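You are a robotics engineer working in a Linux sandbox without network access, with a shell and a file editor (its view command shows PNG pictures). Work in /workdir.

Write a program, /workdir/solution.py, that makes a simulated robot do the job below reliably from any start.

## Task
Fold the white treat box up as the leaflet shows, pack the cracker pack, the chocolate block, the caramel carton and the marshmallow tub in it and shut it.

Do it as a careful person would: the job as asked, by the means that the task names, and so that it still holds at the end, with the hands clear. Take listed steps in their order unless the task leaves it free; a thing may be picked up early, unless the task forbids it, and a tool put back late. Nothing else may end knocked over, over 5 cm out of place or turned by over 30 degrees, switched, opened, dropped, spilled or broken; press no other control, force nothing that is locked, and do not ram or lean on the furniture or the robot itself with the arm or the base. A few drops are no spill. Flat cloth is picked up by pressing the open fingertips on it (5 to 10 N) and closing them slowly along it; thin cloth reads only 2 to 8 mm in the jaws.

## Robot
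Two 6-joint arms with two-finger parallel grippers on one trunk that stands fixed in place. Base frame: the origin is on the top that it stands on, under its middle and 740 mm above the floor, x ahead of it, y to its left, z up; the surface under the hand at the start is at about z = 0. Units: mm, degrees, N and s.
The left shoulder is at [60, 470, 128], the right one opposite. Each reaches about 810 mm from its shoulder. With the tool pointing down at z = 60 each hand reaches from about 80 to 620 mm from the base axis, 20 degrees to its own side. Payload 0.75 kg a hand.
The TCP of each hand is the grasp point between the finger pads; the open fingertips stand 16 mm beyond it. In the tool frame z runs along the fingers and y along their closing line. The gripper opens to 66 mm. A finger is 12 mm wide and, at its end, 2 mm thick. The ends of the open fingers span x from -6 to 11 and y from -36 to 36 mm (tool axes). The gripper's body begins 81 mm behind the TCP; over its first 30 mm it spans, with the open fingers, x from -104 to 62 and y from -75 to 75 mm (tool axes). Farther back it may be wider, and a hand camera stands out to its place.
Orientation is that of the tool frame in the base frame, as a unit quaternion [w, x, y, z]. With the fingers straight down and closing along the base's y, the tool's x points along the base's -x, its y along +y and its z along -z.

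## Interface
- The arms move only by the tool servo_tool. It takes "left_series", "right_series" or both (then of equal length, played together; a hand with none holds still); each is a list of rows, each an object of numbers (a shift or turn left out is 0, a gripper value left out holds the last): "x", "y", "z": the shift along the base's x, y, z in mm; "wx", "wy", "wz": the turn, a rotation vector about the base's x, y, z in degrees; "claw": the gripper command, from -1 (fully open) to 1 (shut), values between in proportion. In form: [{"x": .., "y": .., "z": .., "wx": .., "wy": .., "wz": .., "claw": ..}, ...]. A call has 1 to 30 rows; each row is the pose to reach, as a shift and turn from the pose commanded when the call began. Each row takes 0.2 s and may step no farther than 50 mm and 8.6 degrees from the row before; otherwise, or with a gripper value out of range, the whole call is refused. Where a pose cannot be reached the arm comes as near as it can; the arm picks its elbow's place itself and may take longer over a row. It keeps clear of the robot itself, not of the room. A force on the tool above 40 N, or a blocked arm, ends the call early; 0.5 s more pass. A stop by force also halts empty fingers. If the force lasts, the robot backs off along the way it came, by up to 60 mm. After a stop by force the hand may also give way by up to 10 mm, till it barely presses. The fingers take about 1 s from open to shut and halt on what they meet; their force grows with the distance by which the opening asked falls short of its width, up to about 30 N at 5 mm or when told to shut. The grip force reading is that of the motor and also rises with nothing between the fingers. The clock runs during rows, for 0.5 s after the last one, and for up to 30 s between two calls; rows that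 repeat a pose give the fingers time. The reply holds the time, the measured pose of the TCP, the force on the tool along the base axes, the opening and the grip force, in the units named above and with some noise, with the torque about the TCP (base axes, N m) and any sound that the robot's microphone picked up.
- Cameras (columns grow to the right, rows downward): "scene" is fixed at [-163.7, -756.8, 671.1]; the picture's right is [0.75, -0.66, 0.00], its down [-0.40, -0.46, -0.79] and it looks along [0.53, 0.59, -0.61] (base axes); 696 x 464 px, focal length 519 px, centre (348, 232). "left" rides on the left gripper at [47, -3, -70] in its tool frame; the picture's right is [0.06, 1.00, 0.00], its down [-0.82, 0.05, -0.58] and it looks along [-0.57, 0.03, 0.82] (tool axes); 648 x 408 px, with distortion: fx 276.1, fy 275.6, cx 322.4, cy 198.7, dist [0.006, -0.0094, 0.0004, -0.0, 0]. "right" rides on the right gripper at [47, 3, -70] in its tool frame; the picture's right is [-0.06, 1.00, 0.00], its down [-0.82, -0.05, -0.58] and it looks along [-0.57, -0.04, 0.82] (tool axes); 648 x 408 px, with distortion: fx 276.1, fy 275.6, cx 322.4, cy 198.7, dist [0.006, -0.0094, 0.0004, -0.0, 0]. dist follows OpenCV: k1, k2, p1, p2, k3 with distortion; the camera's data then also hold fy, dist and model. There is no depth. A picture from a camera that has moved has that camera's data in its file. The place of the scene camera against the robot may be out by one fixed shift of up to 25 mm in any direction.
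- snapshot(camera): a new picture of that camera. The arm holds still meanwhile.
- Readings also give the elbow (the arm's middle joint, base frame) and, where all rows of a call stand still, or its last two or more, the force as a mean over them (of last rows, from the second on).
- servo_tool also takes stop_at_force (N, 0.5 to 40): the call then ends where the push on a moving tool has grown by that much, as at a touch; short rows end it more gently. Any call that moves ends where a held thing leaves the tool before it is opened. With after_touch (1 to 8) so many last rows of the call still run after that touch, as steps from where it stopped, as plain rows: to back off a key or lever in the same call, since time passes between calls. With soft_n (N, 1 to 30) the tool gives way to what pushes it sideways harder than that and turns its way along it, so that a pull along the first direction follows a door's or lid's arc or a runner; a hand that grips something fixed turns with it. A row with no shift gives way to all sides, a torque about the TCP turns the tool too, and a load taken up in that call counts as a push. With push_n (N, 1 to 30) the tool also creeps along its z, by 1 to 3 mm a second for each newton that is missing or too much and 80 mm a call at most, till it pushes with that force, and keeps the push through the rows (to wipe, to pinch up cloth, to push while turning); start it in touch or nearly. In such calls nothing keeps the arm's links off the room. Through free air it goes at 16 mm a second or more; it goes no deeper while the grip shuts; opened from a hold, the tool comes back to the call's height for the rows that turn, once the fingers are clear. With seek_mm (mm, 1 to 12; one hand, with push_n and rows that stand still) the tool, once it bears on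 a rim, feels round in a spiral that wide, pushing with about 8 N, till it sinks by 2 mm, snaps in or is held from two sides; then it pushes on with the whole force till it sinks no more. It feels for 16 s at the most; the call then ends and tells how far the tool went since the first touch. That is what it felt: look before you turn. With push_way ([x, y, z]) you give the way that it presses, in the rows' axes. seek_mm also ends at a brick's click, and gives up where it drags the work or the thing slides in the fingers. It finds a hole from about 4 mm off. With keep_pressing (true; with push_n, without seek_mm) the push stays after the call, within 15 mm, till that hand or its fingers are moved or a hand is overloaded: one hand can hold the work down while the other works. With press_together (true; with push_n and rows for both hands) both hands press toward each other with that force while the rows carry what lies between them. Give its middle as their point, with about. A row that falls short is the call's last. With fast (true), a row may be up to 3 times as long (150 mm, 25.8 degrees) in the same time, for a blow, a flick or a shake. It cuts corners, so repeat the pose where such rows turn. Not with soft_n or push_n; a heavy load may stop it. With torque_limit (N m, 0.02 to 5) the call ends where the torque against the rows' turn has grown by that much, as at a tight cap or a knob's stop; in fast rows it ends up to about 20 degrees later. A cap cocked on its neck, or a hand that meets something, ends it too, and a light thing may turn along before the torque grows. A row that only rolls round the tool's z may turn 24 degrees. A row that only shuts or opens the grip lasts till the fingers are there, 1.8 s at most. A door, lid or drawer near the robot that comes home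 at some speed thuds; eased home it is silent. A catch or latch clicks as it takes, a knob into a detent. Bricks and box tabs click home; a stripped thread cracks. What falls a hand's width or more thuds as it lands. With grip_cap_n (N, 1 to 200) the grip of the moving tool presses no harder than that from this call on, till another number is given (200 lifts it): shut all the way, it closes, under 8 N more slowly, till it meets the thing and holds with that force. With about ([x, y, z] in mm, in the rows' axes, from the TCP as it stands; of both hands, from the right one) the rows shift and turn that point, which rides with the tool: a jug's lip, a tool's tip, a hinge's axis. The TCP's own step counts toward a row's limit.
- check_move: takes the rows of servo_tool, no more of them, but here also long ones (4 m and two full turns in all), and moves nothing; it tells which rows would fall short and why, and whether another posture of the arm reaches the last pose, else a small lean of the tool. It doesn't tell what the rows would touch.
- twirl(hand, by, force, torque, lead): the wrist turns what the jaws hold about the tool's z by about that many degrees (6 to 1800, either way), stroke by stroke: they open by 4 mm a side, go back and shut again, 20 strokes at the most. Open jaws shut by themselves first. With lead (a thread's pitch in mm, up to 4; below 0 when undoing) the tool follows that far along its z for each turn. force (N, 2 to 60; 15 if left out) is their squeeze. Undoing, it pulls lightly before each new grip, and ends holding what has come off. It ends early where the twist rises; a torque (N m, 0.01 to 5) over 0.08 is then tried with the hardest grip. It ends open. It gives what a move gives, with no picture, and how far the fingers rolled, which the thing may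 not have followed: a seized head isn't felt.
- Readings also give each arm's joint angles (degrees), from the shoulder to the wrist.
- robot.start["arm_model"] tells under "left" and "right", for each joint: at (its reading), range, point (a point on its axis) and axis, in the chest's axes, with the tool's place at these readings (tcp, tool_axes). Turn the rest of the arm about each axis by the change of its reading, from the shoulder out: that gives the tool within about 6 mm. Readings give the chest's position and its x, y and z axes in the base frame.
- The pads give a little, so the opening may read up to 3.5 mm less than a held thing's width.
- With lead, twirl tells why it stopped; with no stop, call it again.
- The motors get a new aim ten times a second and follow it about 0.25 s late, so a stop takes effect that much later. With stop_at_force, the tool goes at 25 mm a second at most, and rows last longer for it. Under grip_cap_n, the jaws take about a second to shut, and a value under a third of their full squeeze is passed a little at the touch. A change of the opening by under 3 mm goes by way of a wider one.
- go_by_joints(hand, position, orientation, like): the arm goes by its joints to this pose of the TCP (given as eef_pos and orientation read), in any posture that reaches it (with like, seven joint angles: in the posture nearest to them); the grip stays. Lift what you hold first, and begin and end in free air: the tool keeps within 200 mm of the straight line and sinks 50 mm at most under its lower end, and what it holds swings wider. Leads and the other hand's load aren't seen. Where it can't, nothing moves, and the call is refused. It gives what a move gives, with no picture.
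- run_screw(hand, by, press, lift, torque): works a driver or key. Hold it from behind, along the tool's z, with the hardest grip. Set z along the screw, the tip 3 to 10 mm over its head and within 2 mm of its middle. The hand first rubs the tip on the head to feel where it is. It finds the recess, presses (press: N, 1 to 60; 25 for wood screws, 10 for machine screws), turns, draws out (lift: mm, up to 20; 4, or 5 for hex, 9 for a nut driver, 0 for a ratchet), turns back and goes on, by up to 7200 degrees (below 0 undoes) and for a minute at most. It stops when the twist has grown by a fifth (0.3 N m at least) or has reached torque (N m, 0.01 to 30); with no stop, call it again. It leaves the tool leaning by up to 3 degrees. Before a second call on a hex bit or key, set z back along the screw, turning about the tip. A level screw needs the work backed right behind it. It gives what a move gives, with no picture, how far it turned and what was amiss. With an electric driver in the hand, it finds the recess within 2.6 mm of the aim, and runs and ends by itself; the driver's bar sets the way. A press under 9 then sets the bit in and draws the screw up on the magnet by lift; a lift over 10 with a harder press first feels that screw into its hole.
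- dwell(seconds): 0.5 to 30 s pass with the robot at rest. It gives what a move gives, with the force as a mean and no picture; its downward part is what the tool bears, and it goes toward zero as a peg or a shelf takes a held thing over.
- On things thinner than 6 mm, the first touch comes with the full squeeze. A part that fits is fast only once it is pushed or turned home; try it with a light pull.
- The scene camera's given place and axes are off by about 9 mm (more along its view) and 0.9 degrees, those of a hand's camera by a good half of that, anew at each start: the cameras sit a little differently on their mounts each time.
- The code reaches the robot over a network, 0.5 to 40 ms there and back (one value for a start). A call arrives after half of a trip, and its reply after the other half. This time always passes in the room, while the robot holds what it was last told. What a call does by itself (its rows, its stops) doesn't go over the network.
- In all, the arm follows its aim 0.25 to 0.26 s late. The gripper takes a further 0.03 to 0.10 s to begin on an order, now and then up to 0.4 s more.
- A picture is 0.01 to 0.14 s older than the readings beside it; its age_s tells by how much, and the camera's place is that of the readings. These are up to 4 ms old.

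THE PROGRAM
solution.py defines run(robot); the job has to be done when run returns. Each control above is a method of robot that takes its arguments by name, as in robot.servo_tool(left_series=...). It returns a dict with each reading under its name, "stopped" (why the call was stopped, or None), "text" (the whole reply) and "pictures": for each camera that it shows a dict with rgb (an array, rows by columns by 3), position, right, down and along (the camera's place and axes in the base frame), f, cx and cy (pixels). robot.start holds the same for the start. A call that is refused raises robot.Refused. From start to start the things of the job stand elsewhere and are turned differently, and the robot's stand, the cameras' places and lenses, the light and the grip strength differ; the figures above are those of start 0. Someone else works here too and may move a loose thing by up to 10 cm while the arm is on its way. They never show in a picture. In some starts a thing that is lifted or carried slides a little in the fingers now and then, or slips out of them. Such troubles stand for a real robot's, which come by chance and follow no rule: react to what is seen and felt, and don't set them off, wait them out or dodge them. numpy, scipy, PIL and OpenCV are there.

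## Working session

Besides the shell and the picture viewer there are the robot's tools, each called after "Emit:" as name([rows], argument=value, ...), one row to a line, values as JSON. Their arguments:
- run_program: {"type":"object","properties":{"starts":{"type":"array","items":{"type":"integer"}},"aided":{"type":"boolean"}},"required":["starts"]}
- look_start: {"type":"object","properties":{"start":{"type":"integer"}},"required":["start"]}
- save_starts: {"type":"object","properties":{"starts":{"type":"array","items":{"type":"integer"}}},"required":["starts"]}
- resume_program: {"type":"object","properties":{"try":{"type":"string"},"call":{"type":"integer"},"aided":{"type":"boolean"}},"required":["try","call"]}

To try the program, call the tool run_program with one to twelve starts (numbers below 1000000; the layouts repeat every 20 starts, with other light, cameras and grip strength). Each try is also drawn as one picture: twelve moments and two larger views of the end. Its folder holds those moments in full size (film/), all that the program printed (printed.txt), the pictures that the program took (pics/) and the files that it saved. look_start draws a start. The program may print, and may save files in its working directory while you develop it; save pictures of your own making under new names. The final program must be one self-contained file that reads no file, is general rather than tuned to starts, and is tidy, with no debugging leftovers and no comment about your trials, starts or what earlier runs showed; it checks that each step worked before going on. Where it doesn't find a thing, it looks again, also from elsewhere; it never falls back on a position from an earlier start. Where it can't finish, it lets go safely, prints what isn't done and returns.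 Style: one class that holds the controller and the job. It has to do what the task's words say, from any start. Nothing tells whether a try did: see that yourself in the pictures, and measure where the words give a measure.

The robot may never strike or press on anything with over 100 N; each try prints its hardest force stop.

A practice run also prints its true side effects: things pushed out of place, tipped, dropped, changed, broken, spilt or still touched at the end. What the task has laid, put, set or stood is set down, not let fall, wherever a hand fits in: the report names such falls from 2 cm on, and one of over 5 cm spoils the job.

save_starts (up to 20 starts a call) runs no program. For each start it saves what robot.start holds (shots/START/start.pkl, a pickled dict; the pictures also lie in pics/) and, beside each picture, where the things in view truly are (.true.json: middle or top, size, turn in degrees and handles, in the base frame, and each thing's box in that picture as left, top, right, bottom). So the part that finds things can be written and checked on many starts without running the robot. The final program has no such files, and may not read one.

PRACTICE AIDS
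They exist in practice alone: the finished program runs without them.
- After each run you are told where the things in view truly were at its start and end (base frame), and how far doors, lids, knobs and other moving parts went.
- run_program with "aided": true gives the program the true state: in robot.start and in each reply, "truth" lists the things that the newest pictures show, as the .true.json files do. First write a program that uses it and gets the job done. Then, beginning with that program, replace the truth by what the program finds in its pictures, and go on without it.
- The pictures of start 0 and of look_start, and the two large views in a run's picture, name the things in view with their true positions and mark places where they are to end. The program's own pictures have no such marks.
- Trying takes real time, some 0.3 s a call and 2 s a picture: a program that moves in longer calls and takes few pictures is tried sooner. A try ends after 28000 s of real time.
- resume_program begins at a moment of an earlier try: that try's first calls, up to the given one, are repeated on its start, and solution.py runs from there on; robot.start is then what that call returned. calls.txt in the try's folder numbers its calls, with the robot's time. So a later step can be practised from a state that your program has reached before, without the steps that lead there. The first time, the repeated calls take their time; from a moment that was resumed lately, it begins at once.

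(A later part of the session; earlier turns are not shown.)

```bash
cd /workdir/src; cat c_see.py; cat dbg.py; cat x1.py; cat dry.py; cat t1.py
```

```text
    # ------------------------------------------------------------------ pictures

    def camera(self, hand, q, offsets):
        """Place and axes of a hand's camera, given the errors of the joints and of its mount."""
        tip, tool = self.forward(hand, q + offsets[:6])[:2]
        place, axes = self.mount[hand]
        return tip + tool @ (place + offsets[6:9]), tool @ axes @ rot(*offsets[9:])

    def look(self, hand):
        """Takes a picture with a hand's camera."""
        return self.view(hand, self.robot.snapshot(camera=hand)["pictures"][hand])

    def view(self, hand, picture):
        colour = cv2.GaussianBlur(np.asarray(picture["rgb"], np.float32), (0, 0), .6)
        view = SimpleNamespace(hand=hand, q=self.joints(hand), lens=picture, colour=colour,
                               grey=colour.min(2) + 15)
        self.aim_view(view)
        return view

    def aim_view(self, view):
        """Gives a view its camera pose, and marks the pixels that the fingers leave free."""
        offsets = self.offsets[view.hand]
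        view.place, view.axes = self.camera(view.hand, view.q, offsets)
        tip, tool = self.forward(view.hand, view.q + offsets[:6])[:2]
        free = np.zeros(view.grey.shape, np.uint8)
        free[1:-1, 1:-1] = 1
        for s in (1, -1):
            corners = self.project(view, (FINGER * (1, s, 1) - FINGERTIP * UP) @ tool.T + tip)
            corners[3:] += 2 * (corners[3:] - corners[[0, 2]])
            cv2.fillConvexPoly(free, cv2.convexHull(corners.astype(np.int32)), 0)
        view.free = cv2.erode(free, np.ones((9, 9), np.uint8)).astype(np.float32)

    @staticmethod
    def project(view, points, camera=None):
        place, axes = camera or (view.place, view.axes)
        lens, local = view.lens, (points - place) @ axes
        flat = local[..., :2] / np.maximum(local[..., 2:], 5)
        r2 = np.minimum((flat ** 2).sum(-1, keepdims=True), 3)
        k1, k2 = lens.get("dist", (0, 0))[:2]
        focal = lens["f"], lens.get("fy", lens["f"])
        return flat * (1 + r2 * (k1 + r2 * k2)) * focal + (lens["cx"], lens["cy"])

    @staticmethod
    def pick(image, pixels):
        """Image values at an array of pixel positions; zero outside the image."""
        grid = np.clip(pixels, -9, 9999).astype(np.float32).reshape(len(pixels), -1, 2)
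        values = cv2.remap(image, grid, None, cv2.INTER_LINEAR)
        return values.reshape(pixels.shape[:-1] + image.shape[2:])

    # ------------------------------------------------------------------ model of the card

    @staticmethod
    def sample_card():
        """Points along all edges of the flat card, and a map of its panels (2 px a mm)."""
        card_map, rows = np.full((1600, 1600), -1, np.int32), []
        for k, panel in enumerate(PANELS.values()):
            outline = np.array(panel[3])
            cv2.fillPoly(card_map, [np.rint(2 * outline + 800).astype(np.int32)], k)
            for a, b in zip(outline, np.roll(outline, -1, 0)):
                count, along = int(norm(b - a) / 7), (b - a) / norm(b - a)
                rows += [(k, *(a + (b - a) * (i + .5) / count), *along, 0) for i in range(count)]
        rows = np.array(rows + [(0, x, y, 1, 0, 1) for x, y in SLOTS])
        point, along = (np.pad(rows[:, i:i + 2], ((0, 0), (0, 1))) for i in (1, 3))
        out = np.cross(along, UP)
        beyond = np.rint(2 * (point + 1.2 * out) + 800).astype(int)
        rim = SimpleNamespace(panel=rows[:, 0].astype(int), point=point, along=along, out=out,
                              slot=rows[:, 5] > 0, beyond=card_map[beyond[:, 1], beyond[:, 0]])
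        return rim, card_map

    @staticmethod
    def panel_frames(box, angles):
        """Turn and shift that take each panel's middle plane from the flat card to the base."""
        frames = {}
        for name, (parent, crease, out, _) in PANELS.items():
            if parent is None:
                frames[name] = rot(z=box[2]), vec(box[0], box[1], CARD / 2)
            else:
                turn, shift = frames[parent]
                fold, pivot = rot(out[1] * angles[name], -out[0] * angles[name]), vec(*crease, 0)
                frames[name] = turn @ fold, shift + turn @ (pivot - fold @ pivot)
        return [np.array(part) for part in zip(*frames.values())]

    def first_panel(self, eye, points, turns, shifts):
        """Which panel the line of sight through each point meets first; -1 for none."""
        first, nearest = np.full(len(points), -1), np.full(len(points), np.inf)
        for k, (turn, shift) in enumerate(zip(turns, shifts)):
            origin, sight = (eye - shift) @ turn, (points - eye) @ turn
            for face in (-CARD / 2, CARD / 2):
                t = (face - origin[2]) / (sight[:, 2] + 1e-9)
                x, y = np.clip(2 * (origin + t[:, None] * sight) + 800.5, 0, 1599).astype(int).T[:2]
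                hit = (self.card_map[y, x] == k) & (t > 0) & (t < nearest)
                first[hit], nearest[hit] = k, t[hit]
        return first

    def card_edges(self, view, box, angles):
        """Edges that show in a view: steps from bright, level card to dimmer ground, and the
        dark lines of slots and of cut edges."""
        rim, (turns, shifts) = self.rim, self.panel_frames(box, angles)
        eye = np.einsum("kji,kj->ki", turns, view.place - shifts)
        face = np.sign(eye[:, 2])
        light = np.append(np.maximum(face * turns[:, 2, 2], 0), 0)
        sight = eye[rim.panel] - rim.point
        sight /= norm(sight)[:, None]
        cut = rim.beyond < 0
        line = rim.slot | cut & (light[rim.panel] < .6) & ((sight * rim.out).sum(1) > .4)
        flatness = (turns[rim.panel, :, 2] * turns[rim.beyond, :, 2]).sum(1).clip(-.3, 1)
        inset = np.where(cut, 0, np.sqrt((1 - flatness) / (1 + flatness)))
        depth = np.where(line & ~rim.slot, 0, CARD / 2 * face[rim.panel])
        edges = SimpleNamespace(panel=rim.panel, line=line,
                                point=rim.point + depth[:, None] * (UP - inset[:, None] * rim.out),
                                along=rim.along * face[rim.panel, None])
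        inside, outside = (
            self.first_panel(view.place, self.folded(edges, turns, shifts, d * rim.out),
                             turns, shifts) for d in (-2, 2.2))
        step = (light[rim.panel] - light[outside] > .5) & (abs(sight[:, 2]) > .25)
        shown = np.where(line, (inside == rim.panel) | (inside < 0), step & (inside == rim.panel))
        return SimpleNamespace(**{key: value[shown] for key, value in vars(edges).items()})

    @staticmethod
    def folded(edges, turns, shifts, offset=0):
        return (np.einsum("nij,nj->ni", turns[edges.panel], edges.point + offset)
                + shifts[edges.panel])

    def edge_pixels(self, view, edges, box, angles, camera=None):
        """Where edges lie in a view: their middles, 1 mm along them, and the pixels in 1 mm."""
        frames = self.panel_frames(box, angles)
        points = self.folded(edges, *frames)
        middle = self.project(view, points, camera)
        along = self.project(view, self.folded(edges, *frames, edges.along), camera) - middle
        return middle, along, view.lens["f"] / np.maximum((points - view.place) @ view.axes[:, 2], 30)

    def edge_strength(self, view, line, middle, along, scale, blur=1.):
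        """Contrast of each edge at these places, in grey levels and as a share of the light."""
        across = along[:, ::-1] * (-1, 1) / (norm(along)[:, None] + 1e-9)
        width = np.where(line, np.maximum(2.2 * scale + 1, blur), blur)[:, None] * across
        inner, centre, outer = (
            sum(self.pick(view.grey, middle + side * width + d * along) for d in (-2.5, 0, 2.5))
            for side in (-1, 0, 1))
        contrast = np.where(line, np.minimum(inner, outer) - centre, inner - outer)
        contrast *= self.pick(view.free, middle) * (outer > 0)
        return contrast, 2 * contrast / (inner + outer + 1)

    def fit_edges(self, view, line, pixels, spread, reaches):
        """Finds the change x that lays the edges pixels(x) onto those in the picture."""
        x, found, weight = np.zeros(len(spread)), np.zeros(len(line), bool), None
        for reach in reaches:
            middle, along, scale = pixels(x)
            across = along[:, ::-1] * (-1, 1) / (norm(along)[:, None] + 1e-9)
            offsets = np.linspace(-reach, reach, 41)
            contrast, strength = self.edge_strength(
                view, line, middle + offsets[:, None, None] * across, along, scale)
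            best = (contrast * (1 - .15 * (offsets[:, None] / reach) ** 2)).argmax(0)
            found = (strength.max(0) > .1) & (best > 0) & (best < 40)
            if found.sum() < 12:
                return None
            target = middle + offsets[best, None] * across

            def misfit(change):
                return np.append(((pixels(change)[0] - target) * across).sum(1)[found],
                                 change / spread)

            fit = least_squares(misfit, x, loss="cauchy", f_scale=reach / 4, max_nfev=8)
            x, weight = fit.x, fit.jac.T @ fit.jac / found.sum()
            found[found] = abs(fit.fun[:found.sum()]) < 1 + .4 * scale[found]
        shown = self.pick(view.free, pixels(x)[0]) > .5
        return SimpleNamespace(x=x, weight=weight, found=found, shown=shown,
                               share=found.sum() / max(shown.sum(), 1))

    # ------------------------------------------------------------------ calibration

    def survey(self, hand, shift=0):
        """Pictures of a hand's half of the table from high up."""
        views = []
        for x, y, yaw, lean in ((200, 330, 80, 12), (300, 200, 85, 12), (190, 130, 95, 12),
                                (200, 200, 0, 12)):
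            tool = rot(z=yaw * SIDE[hand]) @ rot(y=lean) @ DOWN
            self.travel(hand, vec(x + shift, -(y + shift) * SIDE[hand], 220), tool)
            views.append(self.look(hand))
        self.stand_by(hand)
        return views

    def spot_blank(self, views):
        """Rough pose of the flat card: its shape laid over a plan of the table's brightness."""
        cell, half = 5, 60
        grid = np.stack(np.meshgrid(np.arange(-300, 800, cell), np.arange(-1000, 700, cell), 0,
                                    indexing="ij"), -1)[:, :, 0]
        total, count = np.zeros((2, *grid.shape[:2]), np.float32)
        for view in views:
            pixels = self.project(view, grid)
            weight = self.pick(view.free, pixels) * (view.place[2] / norm(grid - view.place)) ** 4
            white = np.percentile(view.grey, 97)
            total += weight * np.clip(self.pick(view.grey, pixels) / white * 8 - 5.6, -1, 1)
            count += weight
        plan = total / (count + .01)
        best = -np.inf, None
        for yaw in range(-180, 180, 3):
            square = np.stack(np.mgrid[-half:half + 1, -half:half + 1, :1], -1)[:, :, 0] * cell
            x, y = np.clip(2 * (square @ rot(z=yaw) - (0, 84, 0)) + 800, 0, 1599).astype(int).T[:2]
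            shape = (self.card_map[y, x] >= 0).T.astype(np.float32)
            shape = np.pad(shape, 10)
            score = cv2.matchTemplate(plan, shape - cv2.GaussianBlur(shape, (0, 0), 6), cv2.TM_CCORR)
            i, j = np.unravel_index(score.argmax(), score.shape)
            if score[i, j] > best[0]:
                middle = grid[i + half + 10, j + half + 10] + rot(z=yaw) @ vec(0, 84, 0)
                best = score[i, j], vec(middle[0], middle[1], yaw)
        return best[1]

    def sight_blank(self, view, doubt):
        """Pose of a view's camera against the flat card, sought within doubt degrees."""
        edges = self.card_edges(view, self.box, self.angles)
        points = self.folded(edges, *self.panel_frames(self.box, self.angles))
        _, along, scale = self.edge_pixels(view, edges, self.box, self.angles)
        span = np.arange(-doubt, doubt + .1)
        tries = [view.axes @ rot(*turn) for turn in product(span, span, span[::2])]
        middles = np.array([self.project(view, points, (view.place, axes)) for axes in tries])
        score = self.edge_strength(view, edges.line, middles, along, scale, 5)[1].clip(0, .35).sum(1)
        axes = tries[score.argmax()]

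        def camera(x):
            return view.place + x[:3], axes @ rot(*x[3:])

        fit = self.fit_edges(
            view, edges.line, lambda x: self.edge_pixels(view, edges, self.box, self.angles, camera(x)),
            vec(30, 30, 30, 10, 10, 10), (12, 8, 5, 3, 2))
        if fit is None or fit.share < .7 or fit.found.sum() < 45:
            return None
        place, axes = camera(fit.x)
        turn = rot(z=self.box[2])
        return SimpleNamespace(hand=view.hand, q=view.q, place=(place - placed(self.box, NO_FORCE)) @ turn,
                               axes=turn.T @ axes, weight=np.linalg.cholesky(fit.weight).T,
                               blank=len(self.blank_poses) - 1)

    def adjust(self, sightings):
        """Fits the errors of joints and camera mounts, and the card's poses, to all sightings."""
        spread = np.tile(np.repeat((6, 14, 2), (6, 3, 3)), 2)

        def misfit(x):
            offsets, poses, rows = dict(zip(HANDS, x[:24].reshape(2, 12))), x[24:].reshape(-1, 3), []
            for s in sightings:
                place, axes = self.camera(s.hand, s.q, offsets[s.hand])
                turn = rot(z=poses[s.blank][2])
                shift = (place - placed(poses[s.blank], s.place)) @ turn
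                rows.append(s.weight @ np.append(shift, rotvec(s.axes.T @ turn.T @ axes)))
            return np.append(rows, x[:24] / spread)

        start = np.concatenate([self.offsets[hand] for hand in HANDS] + self.blank_poses)
        fit = least_squares(misfit, start, loss="soft_l1", f_scale=.3, max_nfev=40)
        self.offsets = dict(zip(HANDS, fit.x[:24].reshape(2, 12)))
        self.blank_poses = list(fit.x[24:].reshape(-1, 3))
        self.box = self.blank_poses[-1].copy()
        return norm(fit.fun[:-24].reshape(-1, 6))

    def viewpoints(self, hand, count):
        """Poses, as unlike each other as can be, from which a hand's camera sees the card."""
        poses = []
        for yaw, pitch, roll, distance, y in product(range(-40, 171, 15), (-15, 0, 15, 30),
                                                     (-28, 0, 28), (200, 290), (-70, 20, 110)):
            tool = rot(z=yaw * SIDE[hand]) @ rot(roll, pitch) @ DOWN
            sight = tool @ vec(-.3, 0, .95)
            tip = placed(self.box, (0, y, 0)) - distance * sight - tool @ self.mount[hand][0]
            wrist = tip - HAND * tool[:, 2]
            if (sight[2] < -.7 and tip[2] > 85 and self.reachable(hand, tip, tool, 10)
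                    and 130 < min(tip[0], wrist[0]) and self.room(tip, tool) > 50
                    and norm((wrist - SHOULDER[hand])[:2]) > 170):
                poses.append((yaw, tip, tool))
        traits = np.array([np.append(tool * (1, 1, 2.5), tip / 200) for _, tip, tool in poses])
        chosen = [0]
        while len(chosen) < min(count, len(poses)):
            chosen.append(norm(traits[:, None] - traits[chosen]).min(1).argmax())
        return [poses[i][1:] for i in sorted(chosen)]

    def calibrate(self, count, doubt):
        """Calibrates both arms and cameras on the flat card, and finds the card exactly."""
        views = []
        for hand in HANDS:
            for tip, tool in self.viewpoints(hand, count):
                self.travel(hand, tip, tool, over=0)
                views.append(self.look(hand))
            self.stand_by(hand)
        return self.calibrate_on(views, doubt)

    def calibrate_on(self, views, doubt):
        self.blank_poses.append(self.box)
        for span in (doubt, 2):
            seen = [s for s in (self.sight_blank(view, span) for view in views) if s]
            if not seen:
                return False
            errors = self.adjust(self.sightings + seen)[-len(seen):]
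            seen = [s for s, error in zip(seen, errors) if error < 1.5]
            for view in views:
                self.aim_view(view)
        self.sightings += seen
        self.adjust(self.sightings)
        for hand in HANDS:
            self.goal[hand] = (*self.pose(hand), *self.goal[hand][2:])
        return all(sum(s.hand == hand for s in seen) >= 4 for hand in HANDS)

# ======================================================================= dev harness
import pickle,time,traceback
np.set_printoptions(precision=1,suppress=True,linewidth=200)
TN={'far side':'left side','near side':'right side','far front ear':'left front ear','near front ear':'right front ear','front wall':'front wall','wall top':'wall top','inner wall':'inner wall','far back ear':'left back ear','near back ear':'right back ear','back wall':'back wall','lid':'lid','far wing':'left lid wing','near wing':'right lid wing','flap':'lid flap'}
SN=dict(zip(TN,'LS RS LFE RFE FW WT IW LBE RBE BW LID LW RW FL'.split()))
def truebox(truth):
    th={t['name']:t for t in truth}; b0=th.get('white treat box')
    if not b0: return None
    a=[(0,0)]; b=[b0['centre'][:2]]
    for k,v in {'left side':(91.5,0),'right side':(-91.5,0),'front wall':(0,96.5),'back wall':(0,-96.6)}.items():
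        if 'white treat box '+k in th: a.append(v); b.append(th['white treat box '+k]['pivot'][:2])
    a=np.array(a,float);b=np.array(b); U=a-a.mean(0);V=b-b.mean(0); y=b0['yaw']+180
    yaw=atan2((U[:,0]*V[:,1]-U[:,1]*V[:,0]).sum()+3000*sin(y),(U*V).sum()+3000*cos(y))
    return np.r_[b.mean(0)-rot(z=yaw)[:2,:2]@a.mean(0),yaw]
class Spy:
    def __init__(s,robot):
        s.r=robot; s.start=robot.start; s.Refused=robot.Refused; s.n=0; s.log=[]; s.job=None; s.th={}; s.box=None; s.told={}; s.out=open('out.txt','w'); s.verbose=0
        s.keep('start',robot.start)
    def say(s,*a): print(s.n,*a,file=s.out,flush=True)
    def ang(s,n): return s.th.get('white treat box '+TN[n],{'now':0})['now']
    def tell(s):
        new={SN[n]:s.ang(n) for n in TN if abs(s.ang(n)-s.told.get(SN[n],0))>2}; s.told.update(new)
        return ' '.join('%s=%.0f'%kv for kv in new.items())
    def keep(s,tag,r):
        d={k:v for k,v in r.items() if k!='text'}; d['tag']=tag; d['n']=s.n
        d['pictures']={c:{k:v for k,v in p.items() if k!='rgb'} for c,p in r.get('pictures',{}).items()}
        for t in r.get('truth',[]): s.th[t['name']]=t
        b=truebox(r.get('truth',[]))
        if b is not None: s.box=b
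        d['tbox']=s.box; d['tang']={n:s.ang(n) for n in TN}; s.log.append(d); return r
    def before(s):
        j=s.job; s.log[-1]['state']=pickle.dumps(({k:v for k,v in vars(j).items() if k not in('robot','reading','rim','card_map','sightings')},s.n,s.th,s.box)); s.n+=1
    def servo_tool(s,**k):
        s.before(); r=s.keep('move',s.r.servo_tool(**k))
        if r['stopped'] or r.get('heard'): s.say('!',(r['stopped'] or '')[:88].replace('the force on the tool passed its limit','').replace('(the readi',''),r.get('heard') or '',s.tell())
        return r
    def snapshot(s,**k): s.before(); return s.keep('snap',s.r.snapshot(**k))
    def dwell(s,**k): s.before(); return s.keep('dwell',s.r.dwell(**k))
class Dev(TreatBoxJob):
    def __init__(s,robot,state=None):
        spy=Spy(robot); spy.job=s
        if state:
            d,spy.n,spy.th,spy.box=pickle.loads(bytes.fromhex(state)); spy.log[0]['n']=spy.n; vars(s).update(d); s.robot=spy; s.reading=robot.start; s.rim,s.card_map=s.sample_card(); s.sightings=[]
        else: super().__init__(spy)
    def say(s,*a): s.robot.say(*a)
    def move_both(s,ways,**k):
        try: super().move_both(ways,**k)
        finally:
            if s.robot.verbose:
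                b=s.robot.box if s.robot.box is not None else s.box; R=rot(z=b[2]); r=s.reading
                s.say(' '.join(''.join(' %s %s off %s F%.0f w%.1f g%.0f'%(h[0].upper(),(s.pose(h)[0]-placed(s.box,NO_FORCE))@R,(s.pose(h)[0]-s.goal[h][0])@R,norm(np.array(r[h+'_force'])),r[h+'_grip_width'],r[h+'_finger_force']) for h in ways).split()),'|',s.robot.tell())
    def calibrate_on(s,views,doubt):
        b=s.box; n=len(s.sightings); r=super().calibrate_on(views,doubt)
        s.say('cal',r,[sum(x.hand==h for x in s.sightings[n:]) for h in HANDS],len(views),'rough',b,'box',s.box,'true',s.robot.box,'res %.2f'%np.median(s.adjust(s.sightings))); return r
def run(robot):
    j=Dev(robot,globals().get('STATE'))
    try: experiment(j)
    except Exception: j.say(traceback.format_exc()[-700:])
    finally: j.robot.before(); pickle.dump(j.robot.log,open('log.pkl','wb'))
def experiment(j):
    for h in HANDS: j.stand_by(h); j.trim(h)
    j.box=j.spot_blank(j.survey(RIGHT)); j.calibrate(9,8); j.survey(LEFT)
    for x,y,yaw in ((330,60,-90),(180,20,-90),(330,180,-50),(170,330,-110)):
        j.travel(LEFT,vec(x,y,200),rot(z=yaw)@rot(y=10)@DOWN); j.look(LEFT)
# kinematic dry run: dry.py layout [try call]
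import sys,pickle,json,glob,numpy as np,os
sys.path.insert(0,'/workdir'); sys.path.insert(0,'/workdir/dev'); os.chdir('/workdir/tmp')
import solution as S, base0 as K, geo
from scipy.spatial import cKDTree
class R:
    Refused=KeyError
    def __init__(s,st):
        s.start=pickle.load(open(f'/workdir/shots/{st}/start.pkl','rb')); s.start['truth']=sum([json.load(open(f))['things'] for f in glob.glob(f'/workdir/shots/{st}/pics/*.true.json')],[]); s.n=0; pics=s.start['pictures']; s.st=st
        if len(sys.argv)>2: s.start=[l for l in pickle.load(open(glob.glob(f'/workdir/runs/{sys.argv[2]}*/log.pkl')[0],'rb')) if l['n']<=int(sys.argv[3]) and 'left_eef_pos' in l][-1]; s.n=int(sys.argv[3])
        s.p={h:(np.array(s.start[h+'_eef_pos']),K.q2R(s.start[h+'_orientation'])) for h in K.SH}; s.q={h:np.delete(s.start[h+'_joint angles'],2) for h in K.SH}; s.cur=dict(s.start); s.cur['pictures']=pics
        s.p={h:K.fk(h,q+K.SAG*K.grav(h,q)) for h,q in s.q.items()}
    def servo_tool(s,**k):
        s.n+=1; p0=dict(s.p); N=max(len(k.get(h+'_series',[])) for h in K.SH); m=dict(gap=99,z=99,xmax=0,pole=99,dq=0,q4=99)
        for i in range(N):
            for h in K.SH:
                if h+'_series' not in k: continue
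                r=k[h+'_series'][i]; n=(p0[h][0]+[r[c] for c in 'xyz'],K.rv([r['w'+c] for c in 'xyz'])@p0[h][1])
                assert np.linalg.norm(n[0]-s.p[h][0])<50 and np.linalg.norm(K.vr(n[1]@s.p[h][1].T))<8.6,(s.n,i)
                s.p[h]=n; q=K.ik(h,*n,s.q[h]); m['dq']=max(m['dq'],abs(q-s.q[h]).max()); m['q4']=min(m['q4'],abs(q[4])); s.q[h]=q; n=K.fk(h,q-K.SAG*K.grav(h,q))
                s.cur[h+'_eef_pos']=n[0]; s.cur[h+'_orientation']=K.Rot.from_matrix(n[1]).as_quat()[[3,0,1,2]]; s.cur[h+'_grip_width']=min(66,(1-r['claw'])*33+9)
            B={h:(geo.BODY+[0,0,16])@s.p[h][1].T+s.p[h][0] for h in K.SH}; a=np.vstack(list(B.values()))
            m['gap']=min(m['gap'],cKDTree(B['left']).query(B['right'],distance_upper_bound=99)[0].min()); m['z']=min(m['z'],a[:,2].min()); m['xmax']=max(m['xmax'],((a[:,0]-.7*a[:,2])*(a[:,1]<150)).max()); m['pole']=min(m['pole'],np.hypot(a[:,0]+.3*a[:,2],a[:,1]).min()-30)
        bad={k:round(v) for k,v in m.items() if (v>dict(xmax=425,dq=22)[k] if k in('xmax','dq') else v<15)}
        if bad: print(s.st,s.n,bad)
        return dict(s.cur)
    def snapshot(s,camera): s.n+=1; return dict(s.cur)
    def dwell(s,seconds): s.n+=1; return dict(s.cur)
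exec(open('/workdir/dev/base1.py').read().split('TIP=')[0],vars(K))
S.Dev.spot_blank=lambda s,v:s.robot.box
S.Dev.calibrate_on=lambda s,v,d:True
if os.path.exists('/workdir/src/dryfix.py'): exec(open('/workdir/src/dryfix.py').read())
for st in (range(20) if sys.argv[1]=='all' else [int(sys.argv[1])]):
    S.run(R(st)); o=open('out.txt').read()
    if 'Error' in o or 'reach' in o: print(st,o[-400:])
print('dry done')
import pickle,sys,time
sys.path.insert(0,'../dev')
from util import flatpose
exec(''.join(open(f).read() for f in ('a_head.py','b_arm.py','c_see.py')))
ims=[]
for st in (10,30,11):
    L=pickle.load(open(f'../runs/003_start{st}/log.pkl','rb')); t,Rb=flatpose(sum([l['truth'] for l in L],[]))
    J=TreatBoxJob(SimpleNamespace(start=L[0])); V=[]
    for i,l in enumerate(L):
        if l['tag']=='snap': J.reading=L[i-1]; (h,p),=l['pictures'].items(); V.append(J.view(h,p))
    t0=time.time(); J.box=J.spot_blank(V[::7]); print(J.box,t,rotvec(Rb)[2],time.time()-t0)
    print(J.calibrate_on(V[::3],8),len(J.sightings),len(V[::3]),J.box,time.time()-t0); print(J.adjust(J.sightings)); print(J.offsets)
    for v in V[3:40:27]:
        J.aim_view(v); im=(v.colour*(.6+.4*v.free[...,None])+60*(1-v.free[...,None])).astype('u1'); e=J.card_edges(v,J.box,J.angles)
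        for u,l in zip(J.edge_pixels(v,e,J.box,J.angles)[0],e.line): cv2.circle(im,tuple(map(int,u.round())),1,(255,0,0) if l else (0,255,0),-1)
        ims.append(im[::-1,::-1,::-1])
cv2.imwrite('../tmp/a.png',cv2.resize(np.vstack([np.hstack(ims[:3]),np.hstack(ims[3:])]),None,fx=.8,fy=.8,interpolation=cv2.INTER_AREA))
```

```bash
cd /workdir/dev; ls; cat ops.py; cat e9a.py; cat st.py
```

```text
angs.py
base0.py
base1.py
cal.pkl
cal1.py
cal2.py
cal3.py
cal4.py
cal5.py
cal6.py
dedup.py
dry.py
e1.py
e2.py
e3.py
e4.py
e5.py
e6.py
e7.py
e8.py
e9.py
e9a.py
geo.py
kin.py
last.sh
lay.py
lib1.py
lib2.py
mk.sh
mont.py
mosaic.npy
ops.py
outline.pkl
prof.py
r1.py
st.py
state.py
stiff.py
util.py
RR=Rz(90)@DOWN; RL=Rz(-90)@DOWN; Z=A(0,0,1)
sind=lambda a:np.sin(np.radians(a)); cosd=lambda a:np.cos(np.radians(a))
e=lambda a:A(0,cosd(a),sind(a)); HL=Rx(-30)@RL; HR=Rx(30)@RR
class J(C):
    def q_(s,h,g,**k): return s.go(**{h:g},quiet=k.pop('quiet',1),**k)
    def note(s,tag): s.say(s.n,tag,s.tell(s.log[-1]),s.last.get('heard') or '')
    def hold(s,h,x,y,R,N=25):
        W=s.W; s.fix(); s.q_(h,[W(x,y,120,R,66),W(x,y,15,R)]); s.q_(h,W(x,y,6,R),step=6); s.q_(h,W(x,y,6,R,66,(0,0,-N)),quiet=0)
    def up(s,h,z=120):
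        p,R=s.want[h]; s.q_(h,[(p,R,None,A(0,0,0)),(A(p[0],p[1],z),R)])
    def drag(s,h,x,y,R,goal,yaw=0):
        s.hold(h,x,y,R,12); s.T=(A(*goal,0),Rz(yaw)); s.q_(h,s.W(x,y,5,R,66,(0,0,-12)),step=10,turn=3); s.up(h); s.snap(h); s.fix()
    def crease(s,c,out,R0):
        c=A(*c,3); out=A(*out,0); ax=np.cross(out,Z)
        def at(a,w,d,F=0,cl=None,z=0,P=0):
            R=rv(ax*a); return s.W(*(c-out*d+R@out*w/2+Z*z),R@R0,cl,-Z*F-out*P)
        return at
    def ang(s,name): return s.th.get('white treat box '+name,{'now':0})['now']
    def stroke(s,h,name,c,out,L,R0,end=176,N=18,P=4,cap=15,amax=38):
        at=s.crease(c,out,R0); s.fix(); s.q_(h,at(0,66,20,0,66,65)); s.snap(h); s.fix(); log=[]; th0=s.ang(name)
        def tell(r): log.append('%.0f w%.1f g%.0f N%.0f'%(s.ang(name),r[h+'_grip_width'],r[h+'_finger_force'],np.linalg.norm(r[h+'_force']))); return r
        def chord(th,r,d): return A(r*cosd(th)+1.5*sind(th)+d,r*sind(th)-1.5*cosd(th)-1.5)
        u0=chord(th0,L,0)[0]
        if th0<6:
            d=68-L; a0=-3
            s.q_(h,[at(-4,66,d-7,z=25),at(-4,66,d-7,z=10)]); s.trim(h)
            s.q_(h,[at(-4,66,d-7,z=1.6),at(-4,66,d-7,3,z=1.6),at(-4,66,d,3,z=1.6),at(-4,66,d,N,z=1.6)],step=3.5)
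            r=tell(s.q_(h,[at(a,66,d,N,np.interp(a,[-3.5,-.5],[66,52]),z=max(0,-66*sind(a)-3),P=np.interp(a,[-3,-1.5],[0,P])) for a in np.linspace(-3.5,-.5,8)],hold=-1,grip_cap_n=20))
            w=r[h+'_grip_width']; d2=w-u0; d-=(66-w)/2
        else:
            d=d2=min(L+7,65-u0); a0=-1.5
            s.q_(h,[at(a0,66,d-6,z=50),at(a0,66,d-6,z=10)],step=20); s.trim(h)
            s.q_(h,[at(a0,66,d,z=5),at(a0,66,d),at(a0,66,d,N)],step=4)
            r=tell(s.q_(h,at(a0,d+u0,d,N,d+u0-7,P=P),jaw=4,hold=0,grip_cap_n=float(np.interp(th0,[8,30],[17,11]))))
        hh=chord(th0,L,d2)@[-sind(a0),cosd(a0)]; path=[]; rt=min(L-10,30)
        for th in np.arange(th0+6,(end if d2>L+1 else 130)+1,4):
            v=chord(th,L,d2); t=chord(th,rt,d2); a=np.degrees(np.arctan2(v[1],v[0])-np.arcsin(min(hh/np.hypot(*v),.8)))
            if path and th>90: a=max(a,path[-1][0]+2)
            if a>amax and th-amax<30: break
            a=min(a,amax,np.degrees(np.arctan2(t[1],t[0])) if th>90 else 90)
            w=v@[cosd(a),sind(a)] if th-a<90 else (d2*sind(th)+1.5+1.5*cosd(th))/sind(th-a) if a==amax else np.hypot(*t)
            path.append((a,w,np.interp(th-a,[70,110],[8,3]),P*np.interp(th-a,[50,80],[1,0])))
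        for part in np.array_split(path,3):
            if r['stopped']: break
            r=tell(s.q_(h,[at(a,w,d,N,w-sh,P=p) for a,w,sh,p in part],hold=-1,on=3,**({} if part[0][0]==path[0][0] else dict(grip_cap_n=16 if th0<6 else 12)))); a,w=part[-1][:2]
        if not r['stopped']: s.q_(h,[at(a,w,d,N/2,min(66,w+3)) for a,w,_,_ in path[::-3]]+[at(0,66,d,N/2,66)],on=2,grip_cap_n=200)
        s.q_(h,[at(0,66,d,0,66,z=3),at(0,66,d-8,z=15),at(0,66,20,z=65)],step=15); s.note(' | '.join(log)+' rest %.0f'%s.ang(name))
    def ear(s,h,sx,sy,R0):
        W=s.W; s.fix(); c=A(sx*91.5,sy*93.3,0)
        def at(th,o=0,z=15,cl=None):
            R=rv(A(-sy*np.interp(th,[0,60,110,170],[10,20,20,5]),sx*np.interp(th,[20,100],[26,0]),0)); r=np.interp(th,[0,90,150],[44,36,38])
            o=o+np.interp(th,[0,45,90,135,175],[3.5,7,8,6,2.5]); T=c+r*A(-sx*sind(th),sy*cosd(th),0)+o*A(sx*cosd(th),sy*sind(th),0)+Z*z
            w=max(4,np.interp(th,[100,140],[104,93])-sx*T[0])
            return W(*(T+R@A(sx*w/2,0,0)),R@R0,w if cl is None else cl)
        s.q_(h,[at(0,35,90),at(0,22)])
        s.q_(h,[at(t) for t in range(0,91,10)],step=9,hold=-1); s.note('ear')
        s.q_(h,[at(t) for t in range(100,171,10)]+[at(172,cl=8)],step=9,hold=2,quiet=0)
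        s.q_(h,[at(150,cl=36),at(130),at(105),at(105,z=80)]); s.note('rest')
    def front(s,h,R0):
        W=s.W; s.fix()
        def tip(T,a,F=Z*0): return W(*(T-e(a)*33),Rx(a)@R0,66,F)
        def at(f,ph,r,a,F): return tip(A(0,96.5,1.5)+47.9*e(f)+r*e(f+ph),a,F*e(f+ph+90))
        s.q_(h,[tip(A(0,208,60),-38),tip(A(0,208,14),-38)])
        s.q_(h,[tip(A(0,208,4.5),-38),tip(A(0,192,4.5),-38)]+[at(f,10,36,-38,3) for f in range(4,85,5)],step=9,hold=-1,quiet=0)
        s.q_(h,[at(60,10,36,-35,0),at(40,10,36,-35,0),tip(A(0,190,95),-30)],step=15); s.note('rest')
    def roll(s,h,R):
        W=s.W; s.fix()
        def at(f,ph,r,F=0,D=0,w=None):
            T=A(0,96.5,1.5)+47.9*e(f)+r*e(f+ph); a=np.interp(ph,[20,80,140],[-33,-20,0]); w=w or max(6,np.interp(ph,[110,145],[108,98])-T[1])/cosd(a)
            return W(*(T+e(a)*w/2),Rx(a)@R,w,F*e(f+ph+90)-Z*D)
        s.q_(h,[at(45,-25,70),at(45,-40,35),at(48,-5,22)])
        s.q_(h,[at(f,10,22,4) for f in range(52,93,6)],hold=-1); s.note('up')
        for ps in (range(16,41,6),range(46,71,6),range(76,101,6),range(106,125,6),range(130,145,6),range(148,169,4)):
            s.q_(h,[at(91,p,np.interp(p,[20,110,160],[21,24,42]),np.interp(p,[110,140],[17,0]),np.interp(p,[30,70,120,140],[6,0,0,10])) for p in ps],hold=-1,quiet=0)
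        s.q_(h,(s.want[h][0],R,0),hold=3,quiet=0); s.note('shut'); s.snap('right')
        s.q_(h,(s.want[h][0],R,30,Z*0),hold=2,quiet=0);  s.snap('right')
    def fold(s,h,name,c,o,L,R,goal,**k):
        s.say('#',name)
        for i in range(8):
            s.stroke(h,name,c,o,L,R,**k)
            if s.ang(name)>goal: return
    def lift(s,h):
        W=s.W; s.fix()
        def at(b,w,o=24,T=0): return W(*(A(-86.5,-96.6,1.5)+Rx(-b)@A(0,-120,o)),Rx(-.38*b)@RR,w,Rx(-b)@A(0,-T,T))
        s.q_(h,[at(0,40,90),at(0,40)],step=20); s.q_(h,at(0,0),hold=2)
        s.q_(h,[at(b,0,T=3) for b in range(5,56,5)],quiet=0); s.snap('left'); s.q_(h,[at(b,0) for b in range(50,24,-5)]); s.q_(h,[at(25,40),at(25,40,80)]); s.note('rest')
    def lidpose(s,b,l,o=0,r=160,F=0,a=35):
        T=A(0,-96.6,1.5)+Rx(-b)@A(0,-47.8,0)+Rx(-b-l)@A(0,-r,-3.5-o)
        w=np.interp(b+l,[20,60,90,120],[4,50,50,4]); return s.W(*(T-e(a)*w/2),Rx(a)@DOWN,w,Rx(-b-l)@Z*F)
    def tuck(b):
        W=b.W; h='right'
        def V(T,f,N=0,F=0,o=0,s=27,w=None,a=None):
            H=A(0,-96.6,49.3); B=H+150*e(180-T)+(2.5+o)*e(270-T); n=e(270-T-f)
            v=H+182.6*e(180-T)+s*e(180-T-f)+1.5*n+o*e(270-T)-B
            w=w or np.linalg.norm(v); a=np.degrees(np.arctan2(v[2],v[1])) if a is None else a
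            return W(*(B+e(a)*w/2),Rx(a)@DOWN,w,-N*n-F*e(270-T))
        b.q_(h,b.lidpose(90,63,r=90,F=3,a=45),step=15,quiet=0)
        b.q_('left',[W(0,130,50),W(0,160,150,Rx(-10)@DOWN),V(155,55,o=20,w=66,a=-5)],step=25); b.trim('left'); b.fix()
        b.q_('left',[V(155,55,w=66,a=0,F=1),V(157,60,F=2)],step=6,quiet=0)
        b.q_(h,[b.lidpose(90,63,20,r=80,a=45),W(0,-125,100,HR,66),W(0,-120,35),W(0,-104,35)],quiet=0)
        for f in (75,90,105):
            N=np.interp(f,[60,105],[1,9]); b.go(left=V(160,f,N=N,F=2),right=W(0,-104,35,HR,66,(0,N*sind(f-20),0)),step=2,turn=3,jaw=3)
        b.snap('left')
        b.q_('left',[V(T,105,N=8,F=2) for T in (163,166,169)],step=5,quiet=0); b.snap('left')
        b.go(left=[V(170,90,F=3,w=60,a=-10),V(175,90,F=4,w=60,a=5),V(181,90,F=8,w=60,a=8)],right=W(0,-108,35,HR,66,(0,0,0)),step=4,turn=4,hold=2)
        b.go(left=V(180,90,o=100,w=60,a=0),right=W(0,-150,60))
def run(robot):
    b=J(robot,STATE); W=b.W; at=b.lidpose; h='right'
    try:
        b.stroke('right','lid flap',(0,-327),(0,-1),41.2,DOWN,end=100)
        b.snap('left')
        b.hold('left',0,35,Rx(-15)@RL,12); b.lift(h)
        b.q_(h,[W(-60,-200,150,DOWN,4),W(0,-360,130,Rx(35)@DOWN,4),W(0,-360,15),W(0,-315,15)])
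        for bs in (range(10,61,6),range(66,91,6)): b.q_(h,[at(t,0,r=np.interp(t,[50,85],[170,120]),F=1.5) for t in bs],quiet=0)
        b.q_(h,[at(t,0,r=np.interp(t,[50,85],[175,120])) for t in range(85,34,-5)],quiet=0)
        G=Rx(-45)@RL
        b.q_('left',[W(0,35,6,None,None,(0,0,0)),W(0,40,75),W(0,120,75,G),W(0,105,42)]); b.note('free'); b.fix()
        b.q_(h,[at(t,0,r=np.interp(t,[50,85],[175,150]),F=1.5) for t in range(45,91,5)],quiet=0)
        for ls in (range(5,36,5),range(40,66,5)): b.q_(h,[at(88,t+2,r=150,F=2) for t in ls],quiet=0)
        b.snap('left'); b.fix()
        def fl(T,f,off=0,N=0,s=24):
            n=e(270-T-f); return W(*(A(0,-97.6,49.3)+182.6*e(180-T)+s*e(180-T-f)+(1.5+off+6*abs(n@e(-45)))*n),G,66,-N*n)
        b.q_('left',[W(0,125,50),W(0,130,100),fl(155,57,12)],step=15); b.trim('left')
        b.q_('left',[fl(155,57),fl(158,64,N=2)],step=4,quiet=0)
        b.q_(h,[at(88,67,20,r=150),W(0,-125,100,HR,66),W(0,-120,35),W(0,-104,35)],quiet=0); b.snap('right')
        for f in (75,85,95,105):
            N=np.interp(f,[60,105],[2,12]); b.go(left=fl(160,f,N=N),right=W(0,-104,35,HR,66,(0,N*sind(f-20),0)),step=2)
        b.snap('left')
    finally: b.save()
import sys,pickle,glob
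L=pickle.load(open(glob.glob(f'/workdir/runs/{sys.argv[1]}*/log.pkl')[0],'rb'))
l=[l for l in L if l['n']==int(sys.argv[2])][-1]
open('/workdir/dev/state.py','w').write('STATE=%r\n'%l['state'].hex())
```

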